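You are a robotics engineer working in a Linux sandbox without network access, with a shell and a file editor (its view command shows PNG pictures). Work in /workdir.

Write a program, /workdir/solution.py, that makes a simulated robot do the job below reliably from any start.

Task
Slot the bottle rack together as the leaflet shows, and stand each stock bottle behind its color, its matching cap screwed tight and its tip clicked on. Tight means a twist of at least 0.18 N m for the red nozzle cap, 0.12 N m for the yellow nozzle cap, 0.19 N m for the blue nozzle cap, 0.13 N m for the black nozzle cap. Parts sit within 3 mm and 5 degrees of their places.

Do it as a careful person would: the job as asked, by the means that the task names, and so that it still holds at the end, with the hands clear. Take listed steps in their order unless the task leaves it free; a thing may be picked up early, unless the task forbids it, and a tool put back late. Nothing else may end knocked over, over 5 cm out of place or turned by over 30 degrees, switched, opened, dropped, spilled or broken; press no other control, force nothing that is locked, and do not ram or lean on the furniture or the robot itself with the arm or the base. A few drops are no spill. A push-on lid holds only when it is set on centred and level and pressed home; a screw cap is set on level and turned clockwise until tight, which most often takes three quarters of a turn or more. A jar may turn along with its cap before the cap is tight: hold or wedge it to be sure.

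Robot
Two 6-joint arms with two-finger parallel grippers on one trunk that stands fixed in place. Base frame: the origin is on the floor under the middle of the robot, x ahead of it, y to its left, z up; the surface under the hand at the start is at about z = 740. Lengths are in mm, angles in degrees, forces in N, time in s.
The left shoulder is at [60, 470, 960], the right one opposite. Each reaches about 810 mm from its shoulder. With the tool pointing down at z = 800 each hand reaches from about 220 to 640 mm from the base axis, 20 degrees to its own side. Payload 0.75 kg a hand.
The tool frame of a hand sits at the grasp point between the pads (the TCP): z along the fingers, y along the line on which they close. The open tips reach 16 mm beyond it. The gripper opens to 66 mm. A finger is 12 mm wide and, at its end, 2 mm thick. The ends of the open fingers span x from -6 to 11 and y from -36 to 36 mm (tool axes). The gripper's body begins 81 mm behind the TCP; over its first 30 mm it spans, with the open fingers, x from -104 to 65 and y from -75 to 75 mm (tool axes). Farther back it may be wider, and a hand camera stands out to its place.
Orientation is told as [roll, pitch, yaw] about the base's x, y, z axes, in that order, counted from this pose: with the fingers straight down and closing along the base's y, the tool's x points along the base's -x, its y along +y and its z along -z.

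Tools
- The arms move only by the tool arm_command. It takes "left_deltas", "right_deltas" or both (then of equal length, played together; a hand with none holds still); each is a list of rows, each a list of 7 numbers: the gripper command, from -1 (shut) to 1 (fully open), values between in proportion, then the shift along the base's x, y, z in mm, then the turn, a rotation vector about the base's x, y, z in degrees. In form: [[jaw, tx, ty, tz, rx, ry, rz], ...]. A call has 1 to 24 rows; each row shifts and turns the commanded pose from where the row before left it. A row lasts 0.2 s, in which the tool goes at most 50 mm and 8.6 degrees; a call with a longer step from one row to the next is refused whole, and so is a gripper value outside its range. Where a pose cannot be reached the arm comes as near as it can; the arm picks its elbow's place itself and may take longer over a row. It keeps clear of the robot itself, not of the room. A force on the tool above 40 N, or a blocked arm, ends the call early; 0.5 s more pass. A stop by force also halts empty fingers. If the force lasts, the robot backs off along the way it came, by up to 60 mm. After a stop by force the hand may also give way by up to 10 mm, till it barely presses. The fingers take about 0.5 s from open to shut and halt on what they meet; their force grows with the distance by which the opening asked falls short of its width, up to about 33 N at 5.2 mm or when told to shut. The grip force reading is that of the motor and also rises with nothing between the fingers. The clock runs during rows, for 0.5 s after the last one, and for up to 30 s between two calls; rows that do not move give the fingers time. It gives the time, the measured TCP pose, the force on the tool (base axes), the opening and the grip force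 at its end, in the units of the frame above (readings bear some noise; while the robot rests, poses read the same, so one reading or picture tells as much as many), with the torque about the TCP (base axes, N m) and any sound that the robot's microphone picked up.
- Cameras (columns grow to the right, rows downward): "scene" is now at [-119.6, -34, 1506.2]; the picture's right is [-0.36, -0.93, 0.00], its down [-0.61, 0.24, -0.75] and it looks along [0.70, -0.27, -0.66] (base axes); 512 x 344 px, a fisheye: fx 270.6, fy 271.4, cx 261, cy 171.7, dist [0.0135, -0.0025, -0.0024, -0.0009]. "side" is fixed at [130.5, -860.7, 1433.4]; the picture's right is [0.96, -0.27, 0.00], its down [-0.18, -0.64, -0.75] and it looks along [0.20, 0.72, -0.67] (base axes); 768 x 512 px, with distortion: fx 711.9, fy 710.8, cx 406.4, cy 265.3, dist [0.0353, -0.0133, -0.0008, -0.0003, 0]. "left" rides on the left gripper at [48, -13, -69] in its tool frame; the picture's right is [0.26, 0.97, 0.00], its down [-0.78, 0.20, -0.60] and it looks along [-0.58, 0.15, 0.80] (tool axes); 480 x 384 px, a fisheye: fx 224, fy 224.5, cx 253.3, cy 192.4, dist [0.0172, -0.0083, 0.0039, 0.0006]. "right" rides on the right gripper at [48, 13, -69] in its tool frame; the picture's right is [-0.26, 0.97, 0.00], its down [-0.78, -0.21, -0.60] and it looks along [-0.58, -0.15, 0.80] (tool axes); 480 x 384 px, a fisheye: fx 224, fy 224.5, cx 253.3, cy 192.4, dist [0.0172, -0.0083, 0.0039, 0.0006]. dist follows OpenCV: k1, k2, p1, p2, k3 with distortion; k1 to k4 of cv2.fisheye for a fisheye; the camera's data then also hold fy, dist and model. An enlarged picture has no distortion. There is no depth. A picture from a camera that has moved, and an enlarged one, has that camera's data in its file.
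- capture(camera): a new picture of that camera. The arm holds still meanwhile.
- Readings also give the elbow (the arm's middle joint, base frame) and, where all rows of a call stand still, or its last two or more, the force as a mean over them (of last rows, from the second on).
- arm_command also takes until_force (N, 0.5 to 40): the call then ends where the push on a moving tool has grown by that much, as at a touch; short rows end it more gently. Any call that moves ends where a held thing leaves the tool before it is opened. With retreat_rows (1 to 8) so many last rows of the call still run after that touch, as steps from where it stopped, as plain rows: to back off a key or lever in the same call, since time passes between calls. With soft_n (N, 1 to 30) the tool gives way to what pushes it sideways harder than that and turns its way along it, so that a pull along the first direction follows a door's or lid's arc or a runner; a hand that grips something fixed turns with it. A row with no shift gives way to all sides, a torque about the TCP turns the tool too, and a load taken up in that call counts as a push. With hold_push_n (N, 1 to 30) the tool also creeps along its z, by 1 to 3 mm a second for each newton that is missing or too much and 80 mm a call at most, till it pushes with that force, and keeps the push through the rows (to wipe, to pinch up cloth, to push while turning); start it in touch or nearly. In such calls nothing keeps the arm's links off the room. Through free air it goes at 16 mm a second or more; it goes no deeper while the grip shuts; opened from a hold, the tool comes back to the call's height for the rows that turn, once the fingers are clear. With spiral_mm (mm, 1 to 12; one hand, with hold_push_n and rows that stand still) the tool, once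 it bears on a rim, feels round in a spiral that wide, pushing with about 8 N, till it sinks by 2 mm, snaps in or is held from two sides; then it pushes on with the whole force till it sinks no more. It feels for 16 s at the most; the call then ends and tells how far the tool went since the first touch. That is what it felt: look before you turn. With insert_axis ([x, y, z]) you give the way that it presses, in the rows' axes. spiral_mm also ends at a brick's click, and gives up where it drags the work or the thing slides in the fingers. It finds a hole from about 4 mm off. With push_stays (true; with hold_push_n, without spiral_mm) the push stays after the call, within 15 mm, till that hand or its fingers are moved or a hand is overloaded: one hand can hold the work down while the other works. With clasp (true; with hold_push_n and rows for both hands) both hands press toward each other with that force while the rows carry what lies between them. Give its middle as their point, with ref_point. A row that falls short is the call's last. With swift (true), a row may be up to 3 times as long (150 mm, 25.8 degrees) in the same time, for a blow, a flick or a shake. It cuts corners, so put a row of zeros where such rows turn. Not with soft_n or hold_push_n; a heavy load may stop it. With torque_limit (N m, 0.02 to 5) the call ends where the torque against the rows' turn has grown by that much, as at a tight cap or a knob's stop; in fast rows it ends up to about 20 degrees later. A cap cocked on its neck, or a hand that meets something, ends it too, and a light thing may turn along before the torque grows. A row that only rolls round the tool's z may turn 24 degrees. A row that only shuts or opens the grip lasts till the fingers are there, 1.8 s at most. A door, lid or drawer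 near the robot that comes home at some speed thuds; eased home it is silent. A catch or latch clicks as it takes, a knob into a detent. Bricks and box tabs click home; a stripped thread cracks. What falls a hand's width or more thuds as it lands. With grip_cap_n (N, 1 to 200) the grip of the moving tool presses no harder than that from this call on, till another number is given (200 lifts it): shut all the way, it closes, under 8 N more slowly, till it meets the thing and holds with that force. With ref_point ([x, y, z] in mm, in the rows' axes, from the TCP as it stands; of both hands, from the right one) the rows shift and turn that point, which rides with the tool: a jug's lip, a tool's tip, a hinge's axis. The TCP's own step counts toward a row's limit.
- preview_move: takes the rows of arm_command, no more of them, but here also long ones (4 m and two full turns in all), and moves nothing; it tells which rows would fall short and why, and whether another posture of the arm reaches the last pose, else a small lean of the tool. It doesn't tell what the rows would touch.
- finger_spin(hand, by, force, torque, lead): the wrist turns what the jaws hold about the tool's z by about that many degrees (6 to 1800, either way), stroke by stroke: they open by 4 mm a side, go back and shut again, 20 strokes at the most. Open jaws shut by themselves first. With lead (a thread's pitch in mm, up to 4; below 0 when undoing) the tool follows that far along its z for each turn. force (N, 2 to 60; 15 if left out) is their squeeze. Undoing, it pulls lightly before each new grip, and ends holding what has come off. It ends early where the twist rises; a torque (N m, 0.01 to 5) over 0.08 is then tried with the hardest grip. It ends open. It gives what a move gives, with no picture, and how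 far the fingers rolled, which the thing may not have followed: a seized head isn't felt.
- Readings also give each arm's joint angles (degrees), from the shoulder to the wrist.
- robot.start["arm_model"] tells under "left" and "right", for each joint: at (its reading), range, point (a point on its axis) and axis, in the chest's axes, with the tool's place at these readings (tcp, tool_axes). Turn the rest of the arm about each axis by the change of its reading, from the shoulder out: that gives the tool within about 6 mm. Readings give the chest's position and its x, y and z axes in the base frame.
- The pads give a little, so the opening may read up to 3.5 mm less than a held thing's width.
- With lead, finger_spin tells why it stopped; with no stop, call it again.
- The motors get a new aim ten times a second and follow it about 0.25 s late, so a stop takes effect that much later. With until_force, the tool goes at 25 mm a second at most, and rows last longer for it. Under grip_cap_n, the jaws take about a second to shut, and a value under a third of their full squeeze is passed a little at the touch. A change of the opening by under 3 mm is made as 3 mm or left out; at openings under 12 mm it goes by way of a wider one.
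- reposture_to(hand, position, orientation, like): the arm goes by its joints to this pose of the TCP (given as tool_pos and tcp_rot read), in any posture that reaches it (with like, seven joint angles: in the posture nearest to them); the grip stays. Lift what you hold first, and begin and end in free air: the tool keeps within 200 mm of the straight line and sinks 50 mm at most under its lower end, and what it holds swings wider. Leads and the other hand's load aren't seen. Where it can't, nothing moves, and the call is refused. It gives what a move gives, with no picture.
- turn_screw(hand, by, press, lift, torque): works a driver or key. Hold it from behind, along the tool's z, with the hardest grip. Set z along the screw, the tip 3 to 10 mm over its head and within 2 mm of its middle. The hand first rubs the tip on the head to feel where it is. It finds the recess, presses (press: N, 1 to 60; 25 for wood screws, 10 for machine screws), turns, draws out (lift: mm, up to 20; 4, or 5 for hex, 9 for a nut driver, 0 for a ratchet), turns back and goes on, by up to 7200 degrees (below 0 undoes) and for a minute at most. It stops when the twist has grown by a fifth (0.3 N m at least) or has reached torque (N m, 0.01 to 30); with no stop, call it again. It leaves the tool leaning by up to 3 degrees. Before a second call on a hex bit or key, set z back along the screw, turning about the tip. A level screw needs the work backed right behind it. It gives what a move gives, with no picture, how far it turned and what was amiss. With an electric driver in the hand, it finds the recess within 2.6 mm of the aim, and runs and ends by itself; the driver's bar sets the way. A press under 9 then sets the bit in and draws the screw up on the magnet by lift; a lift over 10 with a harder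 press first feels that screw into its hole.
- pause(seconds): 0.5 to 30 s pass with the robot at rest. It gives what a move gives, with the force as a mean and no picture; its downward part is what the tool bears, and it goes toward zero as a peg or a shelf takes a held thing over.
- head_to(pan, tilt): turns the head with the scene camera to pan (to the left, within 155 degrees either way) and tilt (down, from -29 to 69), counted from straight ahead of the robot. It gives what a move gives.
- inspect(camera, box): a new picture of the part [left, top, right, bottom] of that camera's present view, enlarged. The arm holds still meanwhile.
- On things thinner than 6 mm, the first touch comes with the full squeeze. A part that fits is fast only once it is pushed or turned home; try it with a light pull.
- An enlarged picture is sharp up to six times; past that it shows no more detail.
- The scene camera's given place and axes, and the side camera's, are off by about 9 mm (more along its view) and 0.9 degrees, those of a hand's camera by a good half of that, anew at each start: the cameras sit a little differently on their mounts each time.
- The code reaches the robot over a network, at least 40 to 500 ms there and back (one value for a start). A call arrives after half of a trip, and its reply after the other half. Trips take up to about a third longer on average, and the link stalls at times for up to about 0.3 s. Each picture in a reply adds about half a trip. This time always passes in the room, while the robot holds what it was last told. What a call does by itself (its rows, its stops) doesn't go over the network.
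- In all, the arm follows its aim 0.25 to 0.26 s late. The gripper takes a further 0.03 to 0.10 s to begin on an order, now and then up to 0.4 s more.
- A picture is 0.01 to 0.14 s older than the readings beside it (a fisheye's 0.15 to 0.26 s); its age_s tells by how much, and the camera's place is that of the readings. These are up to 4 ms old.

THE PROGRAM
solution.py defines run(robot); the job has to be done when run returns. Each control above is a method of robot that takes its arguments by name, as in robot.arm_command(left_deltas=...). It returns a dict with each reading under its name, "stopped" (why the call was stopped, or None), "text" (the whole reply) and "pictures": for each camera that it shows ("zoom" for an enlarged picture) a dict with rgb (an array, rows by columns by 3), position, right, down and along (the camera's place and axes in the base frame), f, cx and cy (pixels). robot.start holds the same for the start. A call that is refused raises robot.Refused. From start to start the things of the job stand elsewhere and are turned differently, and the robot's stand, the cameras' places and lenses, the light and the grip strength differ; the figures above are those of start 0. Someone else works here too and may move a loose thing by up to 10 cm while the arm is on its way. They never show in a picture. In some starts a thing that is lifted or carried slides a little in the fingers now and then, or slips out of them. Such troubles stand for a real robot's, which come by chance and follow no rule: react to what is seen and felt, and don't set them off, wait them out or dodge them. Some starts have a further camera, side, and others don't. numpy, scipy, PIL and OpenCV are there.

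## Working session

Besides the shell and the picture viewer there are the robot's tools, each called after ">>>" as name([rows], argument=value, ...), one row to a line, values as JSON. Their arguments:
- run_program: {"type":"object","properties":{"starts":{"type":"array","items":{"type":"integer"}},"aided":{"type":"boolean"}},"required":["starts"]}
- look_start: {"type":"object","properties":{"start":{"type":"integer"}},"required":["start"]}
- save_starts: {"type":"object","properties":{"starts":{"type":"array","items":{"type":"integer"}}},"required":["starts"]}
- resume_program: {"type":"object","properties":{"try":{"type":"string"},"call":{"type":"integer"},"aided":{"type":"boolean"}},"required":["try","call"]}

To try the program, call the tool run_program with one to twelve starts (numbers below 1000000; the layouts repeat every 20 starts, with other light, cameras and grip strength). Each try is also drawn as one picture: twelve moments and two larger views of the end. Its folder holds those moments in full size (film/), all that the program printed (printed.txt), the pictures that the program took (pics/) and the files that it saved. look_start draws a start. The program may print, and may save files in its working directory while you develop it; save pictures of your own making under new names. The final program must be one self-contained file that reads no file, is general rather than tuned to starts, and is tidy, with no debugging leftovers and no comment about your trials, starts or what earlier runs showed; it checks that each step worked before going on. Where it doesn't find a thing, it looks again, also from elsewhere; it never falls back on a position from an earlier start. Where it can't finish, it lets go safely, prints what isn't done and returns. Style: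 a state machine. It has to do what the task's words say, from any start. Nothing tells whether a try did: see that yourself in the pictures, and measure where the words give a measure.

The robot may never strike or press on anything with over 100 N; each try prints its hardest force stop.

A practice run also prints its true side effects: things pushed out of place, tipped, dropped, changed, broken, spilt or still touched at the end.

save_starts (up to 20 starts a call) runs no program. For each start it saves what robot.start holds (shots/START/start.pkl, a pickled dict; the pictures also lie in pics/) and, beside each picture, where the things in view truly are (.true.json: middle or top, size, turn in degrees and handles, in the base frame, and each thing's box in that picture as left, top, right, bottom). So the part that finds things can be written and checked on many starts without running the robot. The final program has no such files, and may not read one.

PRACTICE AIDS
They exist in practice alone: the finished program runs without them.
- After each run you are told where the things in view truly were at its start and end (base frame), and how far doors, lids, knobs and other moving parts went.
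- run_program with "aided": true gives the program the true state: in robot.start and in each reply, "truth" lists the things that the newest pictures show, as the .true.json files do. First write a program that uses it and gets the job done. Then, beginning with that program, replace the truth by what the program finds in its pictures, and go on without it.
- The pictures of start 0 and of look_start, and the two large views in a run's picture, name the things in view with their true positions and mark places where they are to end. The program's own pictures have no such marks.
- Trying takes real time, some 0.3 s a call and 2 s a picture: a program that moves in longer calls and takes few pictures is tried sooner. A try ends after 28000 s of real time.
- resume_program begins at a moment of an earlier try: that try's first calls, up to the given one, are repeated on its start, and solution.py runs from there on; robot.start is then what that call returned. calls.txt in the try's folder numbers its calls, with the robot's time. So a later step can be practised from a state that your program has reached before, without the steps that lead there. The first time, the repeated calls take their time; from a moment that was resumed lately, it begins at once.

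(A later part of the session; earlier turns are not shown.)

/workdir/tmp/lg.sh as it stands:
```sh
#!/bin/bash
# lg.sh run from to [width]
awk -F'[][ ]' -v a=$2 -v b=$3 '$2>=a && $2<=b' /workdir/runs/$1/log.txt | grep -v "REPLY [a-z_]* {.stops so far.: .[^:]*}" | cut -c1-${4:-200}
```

```bash
cd /workdir && tmp/lg.sh 027_start179 0 400 170 | head -150
```

```text
[68 142]   look base 0.93/567 [ 0.   0.4 -0.3  0.1 -0.   0.2] | HELD 0.91/108 [ 0.8 -0.1 -0.3  0.   1.4  0.1] [357]
[69 144]   go 62.0 al-6.0 ac1.5 ro6.0 [-6.5  1.6 63.   5.8 -0.2  0.3] [12.9, -10.8, -1.7]
[70 144]   look base 0.94/559 [ 0.  -0.  -0.8  0.1 -0.1 -0.1] | HELD 0.91/110 [ 0.9 -0.2 -0.5  0.1  0.8  0.2] [356]
[71 146]   hover [-5.9  2.  60.4  6.1  0.3  0.1]
[72 147]   go 49.5 al-6.0 ac1.5 ro6.0 [-4.8  1.2 52.9  6.  -0.  -0.1] [1.1, -1.1, 6.9]
[73 148]   go 49.4 al-6.0 ac1.5 ro6.0 [-4.7  0.7 49.1  5.9 -0.  -0.1] [1.2, -1.3, 2.3]
[74 150]   go 45.6 al-6.0 ac0.0 ro6.0 [-5.6  0.5 47.7  6.2 -0.1  0.1] [2.6, -2.2, -3.4]
[75 152]   go 46.7 al-6.0 [-6.1 -0.8 45.8  0.   0.4  0.2] [-12.6, 11.6, -1.0]
[75 152] TRY slack
[76 153]   go 31.3 al-5.0 [-4.4 -0.1 30.5  0.1 -0.   0.1] [0.9, -0.8, 2.5]
[77 154]   go 33.3 al-5.0 pi-13.0 [ -3.9  -0.   33.2   0.1 -13.   -0. ] [13.2, -9.1, -2.4]
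[78 154]   look base 0.93/495 [-0.3 -0.4 -0.6 -0.   0.2 -0.1] | HELD 0.88/112 [ 1.4  0.1 -0.7 -0.1  0.9  0. ] [313, 291]
[79 156]   go 30.3 al-5.0 pi-13.0 [ -4.6  -0.7  29.4  -0.1 -13.1   0. ] [-6.9, 4.6, 2.5]
[80 158]   go 24.8 al-5.0 pi-13.0 [ -4.5  -0.4  29.2  -0.1 -13.3  -0.1] [-6.1, 4.0, 7.1]
[82 160]   go 28.7 al1.0 pi-13.0 [ -3.6   0.5  29.2  -0.4 -12.7   0.1] [-8.7, 8.4, 4.7]
[84 163]   go 28.7 al5.0 pi-13.0 [  1.1   1.6  29.3  -0.2 -12.8   0.1] [-6.9, 8.5, 2.6]
[85 165]   go 25.7 al2.1 pi-13.0 [  1.6   1.8  29.    0.3 -13.1   0.1] [12.0, -8.2, -1.8]
[86 168]   untilt [ 0.8 -0.2 17.8  0.  -0.2  0.2]
[87 169]   go 16.8 al0.8 [ 1.2  0.5 15.9 -0.1 -0.1  0.1] [-0.4, 0.1, 1.7]
[88 169]   look base 0.68/474 [ 1.  -0.  -0.7 -0.2  0.1  0. ] | HELD 0.89/103 [ 1.4 -0.  -0.6 -0.   1.3  0.1] [184, 182, 180]
[89 172]   go 30.3 al1.4 ac-0.4 [ 1.4 -0.5 31.2  0.1 -0.3 -0. ] [4.6, -4.0, -3.4]
[89 172] TRY loaded
[90 174]   go 31.3 al-5.0 [-3.  -0.6 31.2  0.1 -0.  -0.1] [14.4, -13.1, -2.3]
[91 175]   go 33.3 al-5.0 pi-9.0 [-4.7 -1.1 33.1 -0.1 -9.  -0.3] [12.7, -10.8, -2.3]
[92 175]   look base 0.89/504 [-1.1  0.7 -0.6  0.   0.1 -0.1] | HELD 0.87/111 [ 1.2  0.  -0.5 -0.1  1.1  0.1] [298, 284]
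[93 177]   go 30.3 al-5.0 pi-9.0 [-6.3 -0.1 29.9  0.  -9.1 -0.1] [3.4, -2.7, 2.7]
[94 178]   go 24.8 al-5.0 pi-9.0 [-6.5  0.4 29.1  0.1 -9.1 -0.1] [-3.3, 3.2, 7.9]
[95 180]   go 27.6 al-2.0 ac0.0 pi-9.0 [-5.5  1.  29.1 -0.3 -8.9 -0. ] [-0.8, 3.0, 5.5]
[96 181]   go 27.6 al2.3 ac-0.8 pi-9.0 [-4.8  1.4 29.  -0.3 -8.8  0.2] [-11.1, 10.2, 5.1]
[97 182]   go 27.6 al7.3 ac-1.9 pi-9.0 [ 1.1  1.8 29.3  0.1 -8.9  0.3] [-10.1, 10.0, 3.7]
[98 184]   go 27.6 al8.7 ac-3.3 pi-9.0 [ 3.8  1.3 28.6  0.2 -8.9  0.7] [14.1, -10.3, -3.5]
[99 184]   go 27.6 al8.2 ac-4.4 pi-9.0 [ 3.3  0.4 29.2  0.2 -8.9  0.7] [15.1, -9.1, -2.4]
[100 186]   go 25.6 al4.3 pi-9.0 [ 4.4  0.4 26.3  0.2 -8.9  0.2] [-9.7, 9.3, 2.6]
[101 188]   untilt [ 1.7 -1.  16.3 -0.2  0.   0.2]
[102 189]   go 15.3 al1.7 [ 2.  -0.5 13.9 -0.3  0.1 -0.1] [-13.9, 11.8, 0.9]
[103 189]   look base 0.82/470 [-0.2  0.1 -0.2 -0.   0.1 -0.3] | HELD 0.91/103 [ 1.2 -0.  -0.4 -0.   1.3  0.1] [249]
[104 192]   go 30.3 al1.4 ac-0.1 [ 2.3  2.  33.9  0.4 -0.4  0.1] [12.0, -11.3, -2.5]
[104 192] TRY slack
[105 193]   go 31.3 al-5.0 [-0.8 -1.6 33.4  0.3 -0.4 -0.2] [14.3, -14.1, -2.1]
[106 195]   go 33.3 al-5.0 pi-13.0 [  1.2  -2.3  39.9   0.6 -13.5  -0.6] [9.8, -9.2, 1.8]
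[107 195]   look base 0.70/478 [ 0.9  1.1  1.3  0.1 -0.   0.5] | HELD 0.86/115 [-1.6  0.  -2.3 -0.2 -2.6 -0.1] [188, 197, 174]
[108 198]   go 30.3 al-5.0 pi-13.0 [  4.   -2.8  37.5   0.2 -13.4  -1. ] [7.9, -8.9, 1.6]
[109 200]   go 24.8 al-5.0 pi-13.0 [  7.6  -2.3  34.4   0.6 -14.   -0.9] [-0.5, -4.4, 10.8]
[111 202]   go 33.9 al1.0 pi-13.0 [  5.8  -2.   33.7  -0.2 -13.3  -0.2] [-8.9, 3.1, 2.5]
[113 205]   go 33.9 al5.0 pi-13.0 [  5.5  -2.1  32.7  -0.3 -13.    0.2] [-8.6, 4.5, 4.3]
[114 206]   go 30.9 al6.5 pi-13.0 [  6.1   0.7  29.7  -0.1 -12.9   0. ] [0.3, 0.7, 6.2]
[115 209]   untilt [ 1.2  0.7 26.1 -0.1  0.1  0.3]
[116 210]   go 25.1 al1.2 [ 0.9  0.7 26.1  0.2 -0.1 -0.1] [12.7, -10.9, -0.8]
[117 210]   look base 0.92/463 [ 2.2  0.   0.3  1.1 -0.1  0.8] | HELD 0.84/114 [-1.7 -0.  -2.8 -0.1 -2.5  0. ] [291, 284]
[118 212]   go 30.3 al2.1 ac-2.0 [-0.5 -2.8 28.5 -0.3  0.   0.3] [-12.6, 10.4, 3.1]
[118 212] TRY loaded
[119 213]   go 31.3 al-5.0 [-2.6 -2.7 28.  -0.3  0.1 -0.3] [13.2, -13.8, -2.8]
[120 214]   go 33.3 al-5.0 pi-9.0 [-6.1 -1.  31.9 -0.2 -8.3 -0.2] [11.3, -10.1, -1.1]
[121 214]   look base 0.75/488 [-0.1  2.7  1.5  2.2 -0.1  1.9] | HELD 0.85/115 [-1.7 -0.3 -2.7  0.2 -2.6 -0.2] [224, 194]
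[122 216]   go 30.3 al-5.0 pi-9.0 [-2.3  0.  31.2  0.2 -9.4 -0.1] [10.7, -9.4, -1.7]
[123 218]   go 24.8 al-5.0 pi-9.0 [-0.7  0.5 29.2  0.6 -9.7  0.1] [2.7, -4.7, 7.7]
[124 219]   go 27.7 al-2.0 ac0.0 pi-9.0 [-0.2  0.4 28.5  0.1 -9.3  0.1] [-5.3, 2.4, 3.9]
[125 220]   go 27.7 al-2.0 ac-0.3 pi-9.0 [-0.3  0.5 28.6  0.1 -9.3  0.1] [11.9, -9.6, -0.7]
[126 221]   go 27.7 al-0.6 ac-0.7 pi-9.0 [-0.1  0.6 28.4  0.2 -9.4  0.1] [-6.4, 4.0, 3.1]
[127 222]   go 27.7 al1.7 ac-1.1 pi-9.0 [ 0.1  0.7 28.1  0.2 -9.3  0.3] [-11.0, 6.6, 4.1]
[128 223]   go 27.7 al4.2 ac-1.7 pi-9.0 [ 0.6  0.7 27.4  0.2 -9.1  0.4] [-10.8, 7.8, 3.3]
[129 224]   go 25.7 al1.6 pi-9.0 [ 0.7  0.7 27.3  0.1 -9.1  0. ] [-7.6, 4.8, 5.3]
[130 227]   untilt [-3.1  1.1 19.1 -0.2 -0.1  0.5]
[131 228]   go 18.1 al-3.1 [-3.2  1.3 18.8  0.3 -0.4  0.2] [13.3, -12.6, -0.3]
[132 228]   look base 0.72/470 [ 0.9  1.9 -0.4 -0.   0.   1.2] | HELD 0.88/111 [-2.3 -0.  -2.9 -0.1 -3.4 -0.1] [206, 181]
[133 231]   go 30.3 al1.6 ac-0.4 [-2.7  0.5 25.9 -0.3  0.4  0.4] [12.1, -10.7, -2.6]
[133 231] TRY slack
[134 232]   go 31.3 al-5.0 [-6.1  0.7 30.  -0.2  0.1  0.4] [12.7, -10.7, -2.2]
[135 233]   go 33.3 al-5.0 pi-13.0 [ -7.7   0.7  31.2  -0.  -12.5  -0. ] [9.7, -7.3, -3.3]
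[136 233]   look base 0.95/463 [ 0.1  3.4 -0.4 -0.1  0.2  1.4] | HELD 0.87/113 [-1.7 -0.  -3.3 -0.1 -2.9 -0.2] [307, 274]
[137 236]   go 30.3 al-5.0 pi-13.0 [ -5.   -0.   30.8  -0.1 -13.3  -0.1] [8.9, -7.1, -1.9]
[138 237]   go 24.8 al-5.0 pi-13.0 [ -5.6   1.   30.3   0.1 -13.3  -0. ] [-3.1, 1.7, 10.3]
[140 240]   go 29.8 al1.0 pi-13.0 [ -4.1   2.4  30.2  -0.2 -12.7   0.1] [-11.7, 8.7, 5.6]
[142 243]   go 29.8 al5.0 pi-13.0 [  0.4   4.7  30.1   0.1 -13.    0.4] [-5.2, 4.7, 5.5]
[143 245]   go 26.8 al1.4 pi-13.0 [  0.7   4.2  30.2   0.5 -13.4   0.2] [10.9, -7.4, -0.1]
[144 248]   untilt [-4.6  4.3 26.4  0.3 -0.1  0.3]
[145 249]   go 25.4 al-4.6 [-5.6  2.7 26.5  0.5 -0.3  0.3] [13.5, -10.7, -1.6]
[146 249]   look base 0.75/492 [ 3.5  0.4 -1.  -0.1 -0.  -1.1] | HELD 0.87/107 [ 1.9 -0.  -1.1  0.1  2.4  0.3] [224, 228]
[147 251]   go 30.3 al-3.6 ac-0.4 [-7.2 -1.3 27.8 -0.3  0.4  0.3] [-12.8, 11.0, 1.0]
[147 251] TRY loaded
[148 252]   go 31.3 al-5.0 [-5.5 -1.2 30.2 -0.4  0.2  0.2] [-2.4, 2.0, -3.1]
[149 253]   go 33.3 al-5.0 pi-9.0 [-4.3 -0.8 31.2  0.1 -8.7 -0.3] [12.2, -10.1, -2.0]
[150 253]   look base 0.92/499 [-1.   0.6 -0.8  0.   0.1 -0. ] | HELD 0.85/110 [ 2.3 -0.  -1.3  0.   2.5  0.3] [308, 314]
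[151 255]   go 30.3 al-5.0 pi-9.0 [-5.4 -0.5 28.2 -0.2 -9.  -0. ] [1.0, -1.2, 2.2]
[152 256]   go 24.8 al-5.0 pi-9.0 [-5.  -0.  27.7 -0.1 -9.1 -0.2] [-2.0, 0.5, 7.0]
[153 258]   go 26.2 al-2.0 ac0.0 pi-9.0 [-4.7  0.1 27.7 -0.2 -8.9  0.2] [-11.0, 8.6, 5.3]
[154 259]   go 26.2 al1.7 ac-0.1 pi-9.0 [-3.1  1.4 27.5 -0.3 -8.9  0.2] [-14.2, 11.5, 5.5]
[155 260]   go 26.2 al5.3 ac-1.2 pi-9.0 [-2.2  1.8 27.5 -0.3 -8.8  0.5] [-11.0, 10.3, 6.0]
[156 261]   go 26.2 al9.3 ac-2.7 pi-9.0 [-0.1  2.2 27.6 -0.2 -8.8  0.7] [-11.8, 12.2, 6.2]
[157 262]   go 26.2 al11.8 ac-4.4 pi-9.0 [ 4.3  0.7 25.1 -0.1 -8.8  0.7] [-8.3, 8.4, 1.4]
[158 264]   go 24.2 al5.3 pi-9.0 [ 5.1  1.  23.8  0.1 -9.1 -0.1] [5.3, -4.0, 4.6]
[159 266]   untilt [ 2.6  0.1 15.6 -0.1  0.1  0.4]
[160 267]   go 14.6 al2.6 [ 1.1 -0.4 13.3  0.1  0.2  0. ] [14.8, -12.6, -3.2]
[161 267]   look base 0.77/501 [ 0.5  0.7 -0.4 -0.1  0.  -0.8] | HELD 0.90/108 [ 2.  -0.1 -1.   0.1  4.2  0.2] [239, 234]
[162 270]   go 30.3 al0.0 ac-0.3 [-3.3 -0.3 27.3 -0.3  0.2  0.3] [-8.0, 6.1, 0.6]
[163 271]   go 31.3 al-5.0 [-4.6 -0.8 31.3  0.1  0.  -0. ] [14.6, -13.8, -1.3]
[164 273]   go 81.0 al-5.0 [-6.9 -1.3 80.  -0.2  0.3  0.2] [-1.5, 0.4, -5.3]
[166 275]   look base 0.96/656 [-0.6  1.2 -0.6  0.1 -0.1  0.7] | HELD 0.83/109 [ 1.7 -0.2 -0.8  0.3  3.4  0.2] [415, 421]
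[167 278]   go 62.0 al-6.0 ac-1.5 ro-6.0 [-5.  -0.7 61.2 -5.8  0.  -0.1] [-8.3, 7.7, -0.2]
[168 278]   look base 0.83/733 [-0.1 -0.5 -0.6 -0.  -0.1 -0.1] | HELD 0.88/110 [ 1.8 -0.1 -0.9  0.2  3.9  0.1] [367, 370]
[169 279]   hover [-5.7 -0.9 60.3 -6.1 -0.2  0. ]
[170 281]   go 49.5 al-6.0 ac-1.5 ro-6.0 [-5.9 -0.  49.7 -6.1  0.1  0. ] [1.4, -0.9, 2.5]
[171 283]   go 46.2 al-6.0 ac-1.5 ro-6.0 [-5.8 -0.2 46.1 -6.   0.1 -0. ] [2.1, -2.3, 3.3]
[172 284]   go 45.1 al-6.0 [-4.4  0.7 45.7 -0.2 -0.4 -0. ] [8.7, -8.6, -1.5]
[172 284] TRY slack
[173 285]   go 31.3 al-5.0 [-4.2  0.4 32.  -0.2  0.  -0. ] [1.2, -0.9, 3.4]
[174 287]   go 33.3 al-5.0 pi-13.0 [ -3.3   0.   33.2   0.3 -12.8  -0.5] [7.4, -8.9, -3.7]
[175 287]   look base 0.86/572 [ 0.2 -0.6 -0.5 -0.1 -0.1 -0. ] | HELD 0.83/111 [ 1.9  0.  -1.   0.1  2.6  0.3] [311, 301]
[176 289]   go 30.3 al-5.0 pi-13.0 [ -3.7   0.1  29.7   0.  -12.9  -0.4] [5.6, -6.1, -3.5]
[177 290]   go 24.8 al-5.0 pi-13.0 [ -4.2   0.   26.    0.  -13.2  -0.2] [-2.7, 1.6, 4.7]
[179 293]   go 25.5 al1.0 pi-13.0 [ -2.    0.   26.5  -0.3 -12.9   0. ] [-8.9, 9.5, 6.4]
[181 296]   go 25.5 al5.0 pi-13.0 [  1.1   0.7  23.7  -0.4 -12.7   0.2] [-8.1, 8.1, 1.8]
[182 297]   go 22.5 al2.1 pi-13.0 [  2.4   1.   23.6   0.  -13.   -0.3] [6.8, -5.0, -0.7]
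[183 300]   untilt [-0.1 -0.8 13.7 -0.2  0.2  0.3]
[184 301]   go 12.7 al-0.1 [ 0.1 -0.3 12.8 -0.1  0.1  0.3] [-0.8, -1.4, 2.8]
[185 301]   look base 0.70/581 [-0.1 -0.2 -0.8 -0.1 -0.1  0.1] | HELD 0.81/109 [ 1.7 -0.1 -0.8  0.2  3.5  0.2] [221, 210]
[186 304]   go 30.3 al-0.3 ac-0.2 [-1.8 -0.2 29.2 -0.   0.1  0.3] [-0.1, 1.2, -5.2]
[186 304] TRY skim
[187 305]   go 31.3 al5.0 [-0.5  0.7 28.6 -0.5  0.5  0.5] [-6.7, 9.4, 0.8]
[188 307]   go 33.3 al5.0 pi28.0 [ 4.8 -0.8 31.7 -0.1 27.6  0.4] [-9.1, 14.5, -1.1]
[189 307]   look base 0.22/699 [15.3  8.5 -0.   0.8  0.2  2.5] | HELD 0.59/108 [ 2.4 -0.3 -0.   0.4  3.8  0.4] [-117, -104, -94]
[192 313]   look base 0.87/494 [ -9.8 -19.7  -1.2   0.   -0.5   0.4] | HELD 0.84/116 [ 4.2 -0.3 -0.8  0.3  6.9  0.2] SLID [40, 272, 283]
[193 316]   go 62.0 al-6.0 ac-1.5 ro-6.0 [-5.6 -0.6 61.  -5.9  0.3 -0.3] [-3.6, 7.5, 0.8]
[194 316]   look base 0.84/492 [-0.3 -0.7 -0.6 -0.  -0.5  0. ] | HELD 0.81/113 [ 0.1  0.1 -0.1 -0.2  0.4 -0. ] [262, 271]
[195 318]   hover [-6.9 -1.6 58.3 -6.4  0.3 -0.2]
[196 320]   go 49.5 al-6.0 ac-1.5 ro-6.0 [-4.6 -0.1 50.1 -6.1 -0.1 -0.1] [2.0, -2.1, 3.3]
[197 321]   go 46.6 al-6.0 ac-1.5 ro-6.0 [-4.3 -0.1 47.1 -6.  -0.1 -0.1] [1.4, -1.5, 2.5]
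[198 322]   go 46.1 al-6.0 [-4.4  0.3 46.9 -0.2 -0.2 -0.3] [4.9, -8.6, -2.0]
[198 322] TRY slack
[199 324]   go 31.3 al-5.0 [-4.7  0.3 30.8  0.1  0.3  0.1] [1.2, -0.7, 2.1]
[200 325]   go 33.3 al-5.0 pi-13.0 [ -3.   -1.1  33.6   0.2 -12.9  -0.6] [2.9, -6.5, -3.5]
[201 325]   look base 0.90/392 [-1.1 -0.1 -0.8  0.1 -0.5 -0.2] | HELD 0.92/114 [ 0.8 -0.3 -0.6  0.3  0.6 -0.2] [255]
[202 327]   go 30.3 al-5.0 pi-13.0 [ -5.   -0.2  29.1   0.  -12.8  -0.1] [-1.0, 1.6, 2.1]
[203 328]   go 24.8 al-5.0 pi-13.0 [ -4.    0.3  28.    0.1 -13.   -0.2] [-1.6, 3.4, 10.3]
[205 331]   go 27.5 al1.0 pi-13.0 [  0.3   0.5  28.1   0.  -13.   -0.1] [-4.1, 8.6, 2.0]
[207 334]   go 27.5 al5.0 pi-13.0 [  5.    0.6  28.2   0.  -12.9  -0.1] [-3.4, 8.9, 3.4]
[208 335]   go 24.5 al6.0 pi-13.0 [  6.    0.8  28.    0.  -13.1   0. ] [-1.9, 5.8, 10.3]
[209 338]   untilt [ 5.1  1.3 21.8  0.3 -0.2  0.1]
[210 339]   go 20.8 al5.1 [ 5.2  1.1 21.7  0.2 -0.2  0.1] [-3.1, 8.3, 3.3]
[211 339]   look base 0.74/418 [-2.4 -5.  -0.9 -0.1 -0.7  4.9] | HELD 0.96/117 [ 8.3 -0.  -0.5  0.1 12.9  0.1] SLID [-35, 172, 208]
[212 342]   go 30.3 al-2.7 ac0.4 [-2.3  0.1 29.3 -0.  -0.2  0.2] [-3.7, 10.2, 1.1]
[212 342] TRY loaded
[213 343]   go 31.3 al-5.0 [-4.6 -0.3 32.  -0.1  0.1 -0.1] [6.4, -11.1, -2.8]
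[214 344]   go 33.3 al-5.0 pi-9.0 [-3.5 -1.4 34.  -0.1 -8.9 -0.1] [4.2, -9.1, -3.1]
[215 344]   look base 0.82/492 [-1.1  0.3 -1.6  0.2 -0.6 -0.2] | HELD 0.88/118 [ 0.   0.  -0.  -0.1 -0.  -0. ] [262, 257]
[216 346]   go 30.3 al-5.0 pi-9.0 [-3.9 -0.3 29.8 -0.2 -9.1 -0.3] [0.2, -0.8, 2.2]
[217 347]   go 24.8 al-5.0 pi-9.0 [-4.1  0.2 27.7  0.  -9.3 -0.1] [0.0, -1.8, 8.3]
[218 349]   go 26.2 al-2.0 ac0.0 pi-9.0 [-3.1  0.6 28.   0.  -8.9 -0.1] [-3.2, 9.1, 5.5]
[219 350]   go 26.2 al0.4 ac-0.5 pi-9.0 [-0.8  0.9 27.9  0.1 -9.   0. ] [-3.0, 9.8, 4.8]
[220 351]   go 26.2 al2.1 ac-1.2 pi-9.0 [ 0.3  1.3 27.9  0.2 -9.   0.1] [-4.1, 9.3, 5.3]
```

```bash
cd /workdir && grep -n "spiral" -B6 -A8 exp/e6.py | head -60; grep -n "spiral" -B12 -A12 runs/012_start9/solution.py | head -70; cat runs/012_start9/printed.txt | head -40 | cut -c1-260; ls *.md notes* 2>/dev/null
```

```text
65-        def state(): e=inv(base.T@seat)@L.tool()@L.grip; return np.r_[apply(e,(HALF_SPAN,0,0))-(HALF_SPAN,0,0),rotvec(e[:3,:3])]
66-        print(state())
67-        for h in (48,38,28,20,10,3,-4):
68-            st=L.move(at(h),pace=3,learn=False); print(h,state(),L.read('force'),st,link.reading.get('sound',''))
69-            if state()[2]>h+4:
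70-                look(L,base,things,tag='blocked'); print(state())
71:                r=link.call('arm_command',left_deltas=[[L.jaw,0,0,0,0,0,0]]*3,hold_push_n=10,spiral_mm=3); L.lose_track(); print([l for l in r['text'].split('\n') if not l.startswith(('left','right','chest','head'))],state())
72:                look(L,base,things,tag='spiral'); print(state())
73-        look(L,base,things,tag='home'); print(state())
74-        L.move(L.tool()); L.set_opening(22); L.held=None; d.mount(base,seat); L.move(shifted(L.tool(),UP*60),pace=15); look(L,base,things,tag='after')
1091-        G=upright(d.T,d.T[2,3])@inv(grip); L.move(G,pace=15); print(L.settle(G,.7)); L.set_opening(0); L.send([L.aim]); print('opening',L.read('opening'),L.read('grip_force'))
1092-        L.held,L.grip=d,inv(L.tool())@d.T; L.grip=pose(L.grip[:3,3]*(1,0,1),grip[:3,:3])
1093-        L.move(shifted(L.tool(),UP*15),pace=5); at=lambda h: shifted(base.T@seat,UP*h)@inv(L.grip)
1094-        L.move(shifted(L.tool(),UP*70),at(85),at(66)); look(L,base,things,tag='hover')
1095-        L.move(at(57),pace=5); look(L,base,things,tag='near')
1096-        pt=apply(L.grip,(HALF_SPAN,0,0)); L.settle(at(56),.4,pt)
1097-        def state(): e=inv(base.T@seat)@L.tool()@L.grip; return np.r_[apply(e,(HALF_SPAN,0,0))-(HALF_SPAN,0,0),rotvec(e[:3,:3])]
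1098-        print(state())
1099-        for h in (48,38,28,20,10,3,-4):
1100-            st=L.move(at(h),pace=3,learn=False); print(h,state(),L.read('force'),st,link.reading.get('sound',''))
1101-            if state()[2]>h+4:
1102-                look(L,base,things,tag='blocked'); print(state())
1103:                r=link.call('arm_command',left_deltas=[[L.jaw,0,0,0,0,0,0]]*3,hold_push_n=10,spiral_mm=3); L.lose_track(); print([l for l in r['text'].split('\n') if not l.startswith(('left','right','chest','head'))],state())
1104:                look(L,base,things,tag='spiral'); print(state())
1105-        look(L,base,things,tag='home'); print(state())
1106-        L.move(L.tool()); L.set_opening(22); L.held=None; d.mount(base,seat); L.move(shifted(L.tool(),UP*60),pace=15); look(L,base,things,tag='after')
seat True
3 [-1.   -0.07  0.04  3.1   0.74  2.98  0.72  0.96  0.83 -0.15  0.09 -0.89  1.01  3.37  0.01  0.16 -0.1 ] [0.53 0.52 0.53 0.67 0.65 1.23]
3 [-1.06 -0.06  0.04  3.1   0.88  3.03  0.88  0.88  0.82 -0.13  0.08 -0.82  1.08  3.42  0.05  0.09 -0.08] [0.49 0.51 0.52 0.59 0.56 1.  ]
1 [-1.19 -0.11  0.03  3.5   0.85  2.78  0.79  1.37  0.84  0.01 -0.01 -0.89  1.06  3.33  0.02  0.17 -0.08] [0.44 0.5  0.48 0.32 0.4  0.77]
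2 [-1.2  -0.08  0.    3.5   0.85  2.79  0.74  1.49  0.93 -0.03  0.01 -0.9   1.07  3.31  0.03  0.18 -0.07] [0.42 0.48 0.42 0.19 0.31 0.63]
4 [-1.22 -0.05 -0.03  3.51  0.86  2.77  1.    1.61  1.05 -0.07  0.05 -0.93  1.03  3.29  0.02  0.21 -0.09] [0.4  0.48 0.41 0.18 0.31 0.51]
seat True
2 [-1.16 -0.02 -0.    3.5   0.86  2.82  1.37  1.91  0.83 -0.14  0.03 -0.93  0.99  3.26 -0.    0.21 -0.12] [0.35 0.46 0.36 0.16 0.3  0.32]
2 [-1.16 -0.02  0.01  3.5   0.86  2.81  1.44  1.82  0.95 -0.13  0.03 -0.93  0.99  3.26 -0.    0.2  -0.12] [0.35 0.43 0.35 0.14 0.29 0.28]
divider 0 camera at -1
pre divider ag 0.58 n103 moved [-2.59 -0.38 -0.03 -0.05  0.03 -0.24]
[-0.03  0.23  0.92]
opening 4.8 33.3
hover base ag 0.97 n361 moved [ 0.33 -0.12 -0.25 -0.02 -0.11  0.16] | held ag 0.53 n76 d [ 0.47 -0.06 -1.67 -0.09  0.08 -0.15] sd [0.44 0.67 0.71 0.71 0.47 0.3 ]
near base ag 0.98 n375 moved [ 0.01  0.15 -0.31 -0.01  0.18 -0.1 ] | held ag 0.57 n76 d [ 0.55 -0.06 -0.12 -0.02  0.41 -0.02] sd [0.41 0.59 0.68 0.63 0.43 0.3 ]
[-0.72  0.99 57.07  0.08  0.07 -0.07]
48 [ 0.33  0.66 53.28  0.27 -0.23 -0.12] [4.1, -2.7, 6.2] None 
blocked base ag 0.97 n370 moved [-0.28  0.02  0.42  0.04  0.05  0.04] | held ag 0.58 n77 d [ 0.36 -0.02 -0.16  0.06  0.28 -0.06] sd [0.41 0.59 0.67 0.64 0.43 0.29]
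[-0.1   0.82 53.01  0.28  0.05 -0.1 ]
['clock: 72.1', 'the left tool went since the first touch: [1.1, 0.9, -47.9]', 'stopped in row 3 (left hand): it sank and bears again, or is held from two sides; the commanded pose is now the measured one'] [-1.85  1.58  4.22  0.39  0.47  0.47]
spiral base ag 0.95 n265 moved [ 1.12 -0.64 -0.01  0.04 -0.07  0.07] | held ag 0.60 n77 d [-0.05 -0.05  0.19  0.12 -0.37 -0.13] sd [0.33 0.46 0.62 0.5  0.36 0.28]
[-1.56  0.29  4.18  0.23  0.03  0.53]
38 [-1.4  -2.14 32.76 -0.16  0.08  0.23] [-0.2, 0.6, -4.5] None 
28 [ 0.08  0.37 28.02  0.24 -0.04  0.05] [-10.5, 11.7, 2.7] None 
20 [ 0.32  1.13 27.72  0.33 -0.04  0.05] [-1.1, 2.0, 11.4] None 
blocked base ag 0.98 n326 moved [-0.42 -0.82  0.02 -0.15  0.21 -0.01] | held ag 0.54 n79 d [-0.06 -0.13  0.1   0.28 -0.16  0.36] sd [0.33 0.46 0.67 0.5  0.37 0.29]
[-0.39  0.64 27.73  0.15  0.04 -0.31]
['clock: 86.7', 'the left tool went since the first touch: [2.0, 4.6, -7.6]', 'stopped in row 3 (left hand): it sank and bears again, or is held from two sides; the commanded pose is now the measured one'] [-5.93 -0.29 20.01  0.18  0.37 -0.03]
spiral base ag 0.95 n282 moved [ 0.52  0.13  0.15  0.12 -0.09  0.01] | held ag 0.41 n76 d [-2.01  0.04 -0.27 -0.08 -2.46 -1.44] sd [0.39 0.56 0.76 0.62 0.43 0.28]
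[-3.6   0.09 21.41  0.25 -2.25  1.39]
10 [-7.85  1.99 15.26  0.23  0.17  0.39] [-12.3, 14.2, 8.1] None 
blocked base ag 0.99 n250 moved [-0.   -0.09 -0.22  0.05  0.12 -0.05] | held ag 0.37 n78 d [-0.64  0.29  0.39  0.4  -0.96 -0.69] sd [0.38 0.51 0.84 0.58 0.45 0.29]
[-7.38  2.53 15.79 -0.04 -0.76  1.13]
['clock: 107.1', 'the left tool went since the first touch: [0.5, 0.1, -3.2]'] [-8.41  4.22 11.83  0.62 -0.16  2.54]
spiral base ag 0.85 n235 moved [ 2.16 -0.98 -0.05 -0.11 -0.33 -0.6 ] | held ag 0.24 n76 d [ 0.73  0.05  1.01  0.15 -1.74 -0.63] sd [0.37 0.49 1.02 0.57 0.45 0.33]
[-10.04   2.57  11.13   0.15  -2.     3.75]
3 [-11.18   3.38   9.5   -0.12   0.09   1.54] [-7.6, 12.7, 21.3] None 
blocked base ag 0.99 n242 moved [ 1.25  0.08  0.3   0.07  0.12 -0.44] | held ag 0.27 n74 d [-0.08  0.22  0.45  0.45 -1.5  -1.01] sd [0.52 0.68 0.93 0.79 0.62 0.33]
[-11.27   3.23   9.77  -0.39  -1.4    3.01]
['clock: 127.3', 'the left tool went since the first touch: [0.5, 0.4, -0.3]'] [-10.47   0.8   10.52  -0.06  -3.1   -1.27]
```

```bash
cd /workdir && diff <(sed -n '/^def experiment/,$p' runs/026_start179/solution.py) /dev/null | head -50 | cut -c1-200; cat runs/026_start179/printed.txt | head; cat tmp/mv.py
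```

```text
1,38d0
< def experiment(job, state):
<     hands, arm, scene = job.hands, job.arm, job.scene
<     notch, top, pitch, a0 = 27.3, 53.0, -13.0, -5.0
<     res = collections.defaultdict(list)
<     def skim(fit, up):
<         level = fit.height
<         fit.go(level + up, along=a0, pitch=pitch)
<         fit.go(level + up, 1.5, True, along=4, pitch=pitch)
<     def slack(fit):
<         level = fit.height
<         arm.relax()
<         fit.go(level, 1.5, True, along=5, pitch=pitch)
<     def peck(fit):
<         level = fit.height
<         poses = [fit.tool(level + (1.2 if k % 2 == 0 else -1.5), along=x, pitch=pitch) for k, x in enumerate(np.linspace(a0 + 1, 5, 11))]
<         arm.move(*poses, pace=2.0, touching=True); note('  peck', fit.offset.round(1))
<     ways = dict(skim=lambda f: skim(f, 0.6), slack=slack, peck=peck)
<     for x in (STATIONS[0], STATIONS[2], STATIONS[4]):
<         seat = pose((x, 0, GROOVE_FLOOR), rot_z(90))
<         try:
<             fit = hands.approach(arm, scene.base, seat, top + 28, HALF_SPAN, along=-6)
<             hands.enter_slots(fit, top, -6)
<             for name in list(ways) * 4:
<                 fit.go(notch + 9, 5, True, along=a0, pitch=pitch)
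<                 fit.look()
<                 fit.go(notch + 3, 3, True, along=a0, pitch=pitch)
<                 fit.go(notch - 2.5, 2.5, True, along=a0, pitch=pitch)
<                 level = fit.height
<                 note('TRY', name)
<                 ways[name](fit)
<                 at = fit.offset[0]
<                 fit.go(level - 6, 2, True, along=at + 1, pitch=pitch)
<                 res[name].append((round(level, 1), round(at, 1), round(level - fit.height, 1)))
<                 fit.go(notch + 6, 3, along=fit.offset[0], pitch=pitch)
<             fit.go(top + 28, 8, along=a0)
<         except Trouble as t:
<             print(t); hands.withdraw(arm)
<     for k, v in res.items(): print(k, ' '.join('%.0f/%.0f/%.1f' % r for r in v))
skim 29/-1/4.4 26/1/3.7 26/1/3.0 26/1/3.2 29/0/3.3 28/1/3.5 27/0/3.2 28/1/3.8 27/1/3.7 25/2/2.9 26/3/5.2 27/3/3.4
slack 26/-0/2.4 24/3/4.9 25/1/4.3 26/4/4.5 28/2/3.6 27/1/3.6 28/1/3.5 27/0/3.7 24/2/2.5 24/4/3.7 27/4/4.1 25/4/0.3
peck 27/3/2.6 26/4/-3.3 27/5/-3.3 26/5/-3.0 28/3/-2.3 28/3/-1.8 28/2/-1.5 27/2/-0.8 23/6/4.6 26/5/2.1 26/7/0.2 27/5/3.6
import sys,pickle,numpy as np
sys.path.insert(0,'/workdir/tmp')
def moves(run):
    out=[]
    with open(f'/workdir/runs/{run}/moves.pkl','rb') as f:
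        while True:
            try: out.append(pickle.load(f))
            except EOFError: return out
```

```bash
cd /workdir && tmp/lg.sh 026_start179 74 165 150 | cut -c1-150
```

```text
[74 151]   go 44.7 al-6.0 [-6.4 -0.5 43.2 -0.   0.   0.3] [-13.0, 10.8, -0.2]
[75 153]   go 36.3 al-5.0 pi-13.0 [ -4.4  -0.4  36.5   0.2 -12.9  -0.1] [11.9, -9.0, -2.4]
[76 153]   look base 0.95/497 [ 0.  -0.6 -0.5 -0.   0.1 -0.1] | HELD 0.87/111 [ 1.3 -0.1 -0.6  0.1  1.  -0.1] [324, 310]
[77 155]   go 30.3 al-5.0 pi-13.0 [ -5.9  -0.3  29.1  -0.  -12.7   0.3] [-13.1, 8.1, 2.3]
[78 156]   go 24.8 al-5.0 pi-13.0 [ -5.1  -0.   29.1  -0.  -13.1  -0.3] [-3.9, 2.0, 7.9]
[78 156] TRY skim
[79 158]   go 29.7 al-5.0 pi-13.0 [ -4.8   0.7  31.6   0.1 -12.9  -0.3] [7.5, -5.0, -2.4]
[80 160]   go 29.7 al4.0 pi-13.0 [ -1.    1.3  28.9  -0.2 -12.6   0.4] [-9.8, 8.9, 3.5]
[81 161]   go 23.1 al-0.0 pi-13.0 [ -3.    2.4  24.7   0.4 -13.1   0.1] [4.7, -1.5, 7.5]
[82 163]   go 33.3 al-3.0 pi-13.0 [ -3.6   0.7  31.6   0.2 -13.1   0.2] [-0.3, 0.7, -4.7]
[83 164]   go 36.3 al-5.0 pi-13.0 [ -4.7  -1.2  34.8  -0.2 -12.9  -0.3] [8.6, -6.6, -3.3]
[84 164]   look base 0.90/509 [-0.6  0.5 -0.6  0.   0.2 -0.3] | HELD 0.90/110 [ 4.  -0.2  1.   0.4  6.   0.2] [311]
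[85 166]   go 30.3 al-5.0 pi-13.0 [ -6.7   0.1  28.8  -0.1 -12.9   0.4] [-11.2, 10.4, 0.0]
[86 167]   go 24.8 al-5.0 pi-13.0 [ -6.2  -0.2  26.5  -0.1 -12.9   0.3] [-4.5, 3.2, 5.2]
[86 167] TRY slack
[88 170]   go 26.5 al5.0 pi-13.0 [ -0.2   1.4  26.4  -0.2 -12.8   0.5] [-13.1, 12.6, 3.7]
[89 172]   go 20.5 al0.8 pi-13.0 [  1.8   1.6  24.    0.3 -13.1  -0. ] [11.9, -9.6, -0.2]
[90 174]   go 33.3 al1.8 pi-13.0 [  0.9   0.2  32.1   0.2 -13.    0.2] [0.2, -0.1, -5.6]
[91 175]   go 36.3 al-5.0 pi-13.0 [ -3.1   0.2  36.5   0.1 -13.1  -0.3] [14.0, -10.7, -2.6]
[92 175]   look base 0.82/518 [ 0.8 -0.4 -0.6  0.1  0.1 -0.2] | HELD 0.88/112 [ 4.2 -0.2  0.9  0.3  6.6  0.1] [272, 265]
[93 178]   go 30.3 al-5.0 pi-13.0 [ -5.8   0.2  29.7   0.  -12.9   0. ] [-9.4, 8.0, 0.4]
[94 179]   go 24.8 al-5.0 pi-13.0 [ -6.3  -0.4  26.9  -0.2 -12.7   0. ] [-8.8, 6.8, 6.2]
[94 179] TRY peck
[95 184]   peck [  2.6   2.7  29.5   0.3 -13.1   0.2]
[96 186]   go 20.9 al3.6 pi-13.0 [  3.2   2.6  24.3   0.4 -13.2  -0.1] [1.1, -2.1, 5.0]
[97 187]   go 33.3 al3.2 pi-13.0 [  2.6   1.2  34.5   0.2 -13.1   0. ] [-1.5, 1.7, -5.1]
[98 189]   go 36.3 al-5.0 pi-13.0 [ -3.8   0.6  36.7   0.1 -12.9   0.1] [13.3, -12.1, -2.1]
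[99 189]   look base 0.85/529 [ 1.2 -1.  -0.6  0.1  0.1 -0.4] | HELD 0.88/113 [ 4.1 -0.2  1.   0.4  6.4  0.1] [291, 282]
[100 191]   go 30.3 al-5.0 pi-13.0 [ -4.3  -0.1  27.8  -0.1 -12.9  -0.1] [-12.1, 8.9, 0.5]
[101 192]   go 24.8 al-5.0 pi-13.0 [ -4.2  -0.1  26.4  -0.1 -12.9  -0.2] [2.7, -2.3, 7.2]
[101 192] TRY skim
[102 194]   go 27.0 al-5.0 pi-13.0 [ -4.6  -0.7  26.6  -0.1 -12.9  -0. ] [3.1, -2.1, -4.2]
[103 196]   go 27.0 al4.0 pi-13.0 [  0.9   0.2  24.8  -0.4 -12.8   0.2] [-11.1, 11.1, 0.5]
[104 197]   go 20.4 al1.9 pi-13.0 [  1.5   1.5  22.8   0.  -13.1  -0.3] [6.3, -4.4, 8.9]
[105 199]   go 33.3 al1.5 pi-13.0 [ -0.8  -1.8  28.3  -0.4 -12.4  -0.2] [0.0, 0.9, -6.0]
[106 200]   go 36.3 al-5.0 pi-13.0 [ -3.8  -0.5  33.5  -0.1 -12.8  -0.4] [13.6, -11.9, -4.2]
[107 200]   look base 0.94/497 [ 2.2  2.9  4.5 -1.4 -1.6  0.1] | HELD 0.83/102 [ 5.2  0.1 -0.1  0.1  3.6  0.6] [183, 310, 303]
[108 203]   go 30.3 al-5.0 pi-13.0 [ -3.7  -0.3  28.9  -0.2 -12.8  -0.3] [12.8, -10.4, -3.7]
[109 205]   go 24.8 al-5.0 pi-13.0 [ -4.1  -0.3  23.6  -0.2 -13.   -0.3] [0.9, -1.7, 1.9]
[109 205] TRY slack
[111 208]   go 23.6 al5.0 pi-13.0 [  2.8  -1.6  20.3  -0.6 -12.9  -0.1] [-10.9, 10.3, -1.3]
[112 209]   go 17.6 al3.8 pi-13.0 [  3.8  -0.4  18.7  -0.2 -13.1  -0.3] [2.2, -1.5, 5.4]
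[113 211]   go 33.3 al3.8 pi-13.0 [  4.1   0.3  32.5  -0.1 -13.2  -0.2] [0.0, 0.6, -4.3]
[114 212]   go 36.3 al-5.0 pi-13.0 [ -2.3   0.5  36.7   0.2 -13.2   0.2] [12.5, -9.5, -2.5]
[115 212]   look base 0.94/497 [-0.1 -0.4 -0.7  0.   0.1 -0.4] | HELD 0.90/112 [ 4.  -0.3  1.1  0.4  5.8  0.1] [323]
[116 215]   go 30.3 al-5.0 pi-13.0 [ -5.   -0.5  29.4  -0.3 -13.1   0.2] [-11.0, 7.3, 1.2]
[117 216]   go 24.8 al-5.0 pi-13.0 [ -5.5  -0.2  26.   -0.2 -12.8  -0. ] [2.4, -0.4, 6.3]
[117 216] TRY peck
[118 222]   peck [  4.5   2.8  31.5   0.3 -13.    0.3]
[119 223]   go 20.0 al5.5 pi-13.0 [  6.    3.8  29.4   0.6 -13.3   0.1] [0.9, 0.9, 12.1]
[120 224]   go 33.3 al6.0 pi-13.0 [  3.   -1.5  28.9  -0.6 -12.5   0.4] [8.4, -6.8, -3.3]
[121 226]   go 36.3 al-5.0 pi-13.0 [ -0.4  -0.6  37.9   0.1 -13.1  -0.4] [12.0, -11.8, -2.6]
[122 226]   look base 0.92/491 [-0.7  0.5 -0.6  0.1  0.1 -0. ] | HELD 0.86/109 [ 4.4 -0.2  1.1  0.4  6.7  0.1] [305, 295]
[123 228]   go 30.3 al-5.0 pi-13.0 [ -1.8   0.1  31.5   0.2 -13.1  -0.3] [-11.3, 8.6, -0.6]
[124 230]   go 24.8 al-5.0 pi-13.0 [ -2.3   0.2  26.4   0.1 -13.   -0.2] [-0.9, 0.6, 4.0]
[124 230] TRY skim
[125 230]   go 27.0 al-5.0 pi-13.0 [ -2.2   0.6  27.9   0.3 -13.1  -0.4] [12.7, -11.1, -3.1]
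[126 233]   go 27.0 al4.0 pi-13.0 [  1.    0.9  26.1  -0.1 -12.9   0.2] [-12.1, 10.8, 1.4]
[127 234]   go 20.4 al2.0 pi-13.0 [  1.4   1.4  23.3   0.2 -12.9  -0.4] [2.1, -1.4, 6.6]
[128 236]   go 33.3 al1.4 pi-13.0 [  1.2  -0.4  30.8  -0.3 -12.9  -0.3] [0.9, -0.9, -7.5]
[129 237]   go 36.3 al-5.0 pi-13.0 [ -2.6  -0.3  34.7  -0.2 -12.9   0. ] [13.1, -10.7, -4.3]
[130 237]   look base 0.88/488 [ 3.1  2.8  4.8 -0.8 -2.  -0.4] | HELD 0.83/106 [4.9 0.1 0.8 0.2 6.2 0.5] [280, 272]
[131 239]   go 30.3 al-5.0 pi-13.0 [ -2.6   0.7  33.    0.2 -13.1  -0. ] [12.6, -10.2, -2.7]
[132 241]   go 24.8 al-5.0 pi-13.0 [ -5.4   0.3  24.9  -0.1 -12.8   0.1] [-1.8, 1.5, 2.3]
[132 241] TRY slack
[134 244]   go 24.9 al5.0 pi-13.0 [  0.9   1.8  25.   -0.2 -12.8   0.2] [-12.6, 11.0, 0.8]
[135 246]   go 18.9 al1.9 pi-13.0 [  1.3   2.5  20.5   0.4 -13.1   0.3] [1.8, -2.5, 3.9]
[136 248]   go 33.3 al1.3 pi-13.0 [  1.8   1.8  36.2   0.3 -13.3  -0.1] [-0.5, 2.2, -4.9]
[137 249]   go 36.3 al-5.0 pi-13.0 [ -2.8   1.6  38.1   0.2 -13.3  -0.1] [12.9, -10.7, -1.9]
[138 249]   look base 0.93/502 [ 0.6 -0.4 -0.6  0.1  0.2 -0.4] | HELD 0.88/111 [ 4.6 -0.3  1.1  0.4  6.7  0.1] [322, 340]
[139 252]   go 30.3 al-5.0 pi-13.0 [ -5.   -0.9  30.1  -0.3 -12.9   0.2] [-14.7, 10.4, 1.2]
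[140 253]   go 24.8 al-5.0 pi-13.0 [ -3.9   0.5  26.8   0.1 -13.1   0.1] [0.2, 1.4, 4.6]
[140 253] TRY peck
[141 258]   peck [  5.4   2.2  32.1   0.3 -13.1   0.4]
[142 260]   go 20.8 al6.4 pi-13.0 [  7.6   3.3  30.2   0.8 -13.4   0.3] [-6.7, 6.5, 9.7]
[143 261]   go 33.3 al7.6 pi-13.0 [  6.7   1.8  31.7   0.1 -12.9   0.3] [-11.3, 10.2, 0.0]
[144 263]   go 36.3 al-5.0 pi-13.0 [ -1.8  -0.5  38.5   0.5 -13.1  -0.3] [14.0, -11.6, -2.2]
[145 263]   look base 0.88/519 [-0.  -0.4 -0.6  0.1  0.1 -0.1] | HELD 0.86/111 [ 4.3 -0.2  1.4  0.3  6.4  0. ] [302, 287]
[146 265]   go 30.3 al-5.0 pi-13.0 [ -5.3  -1.4  28.6  -0.2 -12.9   0.3] [-9.1, 6.9, 0.5]
[147 266]   go 24.8 al-5.0 pi-13.0 [ -5.   -1.6  26.2  -0.2 -12.9   0.2] [-4.2, 4.7, 4.1]
[147 266] TRY skim
[148 267]   go 26.8 al-5.0 pi-13.0 [ -4.7  -0.6  26.3   0.  -13.1   0.2] [-5.2, 4.0, -0.1]
[149 269]   go 26.8 al4.0 pi-13.0 [  1.2   0.3  26.7  -0.4 -12.8   0.4] [-13.0, 12.2, 0.5]
[150 271]   go 20.2 al2.2 pi-13.0 [  2.1   0.9  23.    0.1 -13.1  -0.1] [2.6, -1.7, 7.2]
[151 273]   go 33.3 al2.1 pi-13.0 [  2.2   1.7  33.8   0.2 -13.2   0.2] [8.4, -5.8, -5.2]
[152 274]   go 36.3 al-5.0 pi-13.0 [ -2.7  -1.2  34.6  -0.1 -13.1  -0.3] [12.5, -11.3, -5.4]
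[153 274]   look base 0.87/482 [ 2.1  3.1  4.7 -1.2 -1.8 -0.5] | HELD 0.83/103 [5.  0.  0.1 0.1 3.6 0.7] [170, 271, 261]
[154 276]   go 30.3 al-5.0 pi-13.0 [ -3.3  -1.4  30.2   0.  -12.9  -0.3] [12.8, -9.8, -3.8]
[155 278]   go 24.8 al-5.0 pi-13.0 [ -3.2  -1.   25.7   0.1 -13.2  -0.3] [3.1, -2.1, 2.1]
[155 278] TRY slack
[157 281]   go 25.7 al5.0 pi-13.0 [  4.5  -0.6  25.4  -0.1 -13.1   0.1] [-11.7, 8.7, 1.1]
[158 282]   go 19.7 al5.5 pi-13.0 [  6.   -0.6  21.2   0.2 -13.   -0.2] [1.4, 0.2, 4.4]
[159 284]   go 33.3 al6.0 pi-13.0 [  7.2  -0.6  34.1  -0.2 -13.1   0.1] [3.8, -2.5, -4.3]
[160 286]   go 36.3 al-5.0 pi-13.0 [ -2.9  -0.5  37.5   0.2 -13.1  -0.1] [12.0, -9.7, -2.0]
[161 286]   look base 0.95/448 [-1.7  2.8 -0.5  0.1  0.1  0.5] | HELD 0.88/112 [ 4.6 -0.2  1.2  0.3  6.9  0.1] [301, 313]
[162 289]   go 30.3 al-5.0 pi-13.0 [ -5.3  -0.2  30.1   0.  -13.    0.1] [-11.8, 10.1, 0.6]
[163 290]   go 24.8 al-5.0 pi-13.0 [ -4.7  -0.1  26.5   0.  -12.9   0.1] [-1.7, 0.8, 4.2]
[163 290] TRY peck
[164 295]   peck [  5.    0.7  32.3   0.2 -13.1   0.2]
[165 297]   go 20.5 al6.0 pi-13.0 [  6.8   1.8  29.4   0.6 -13.3   0.2] [0.2, 1.2, 11.1]
```

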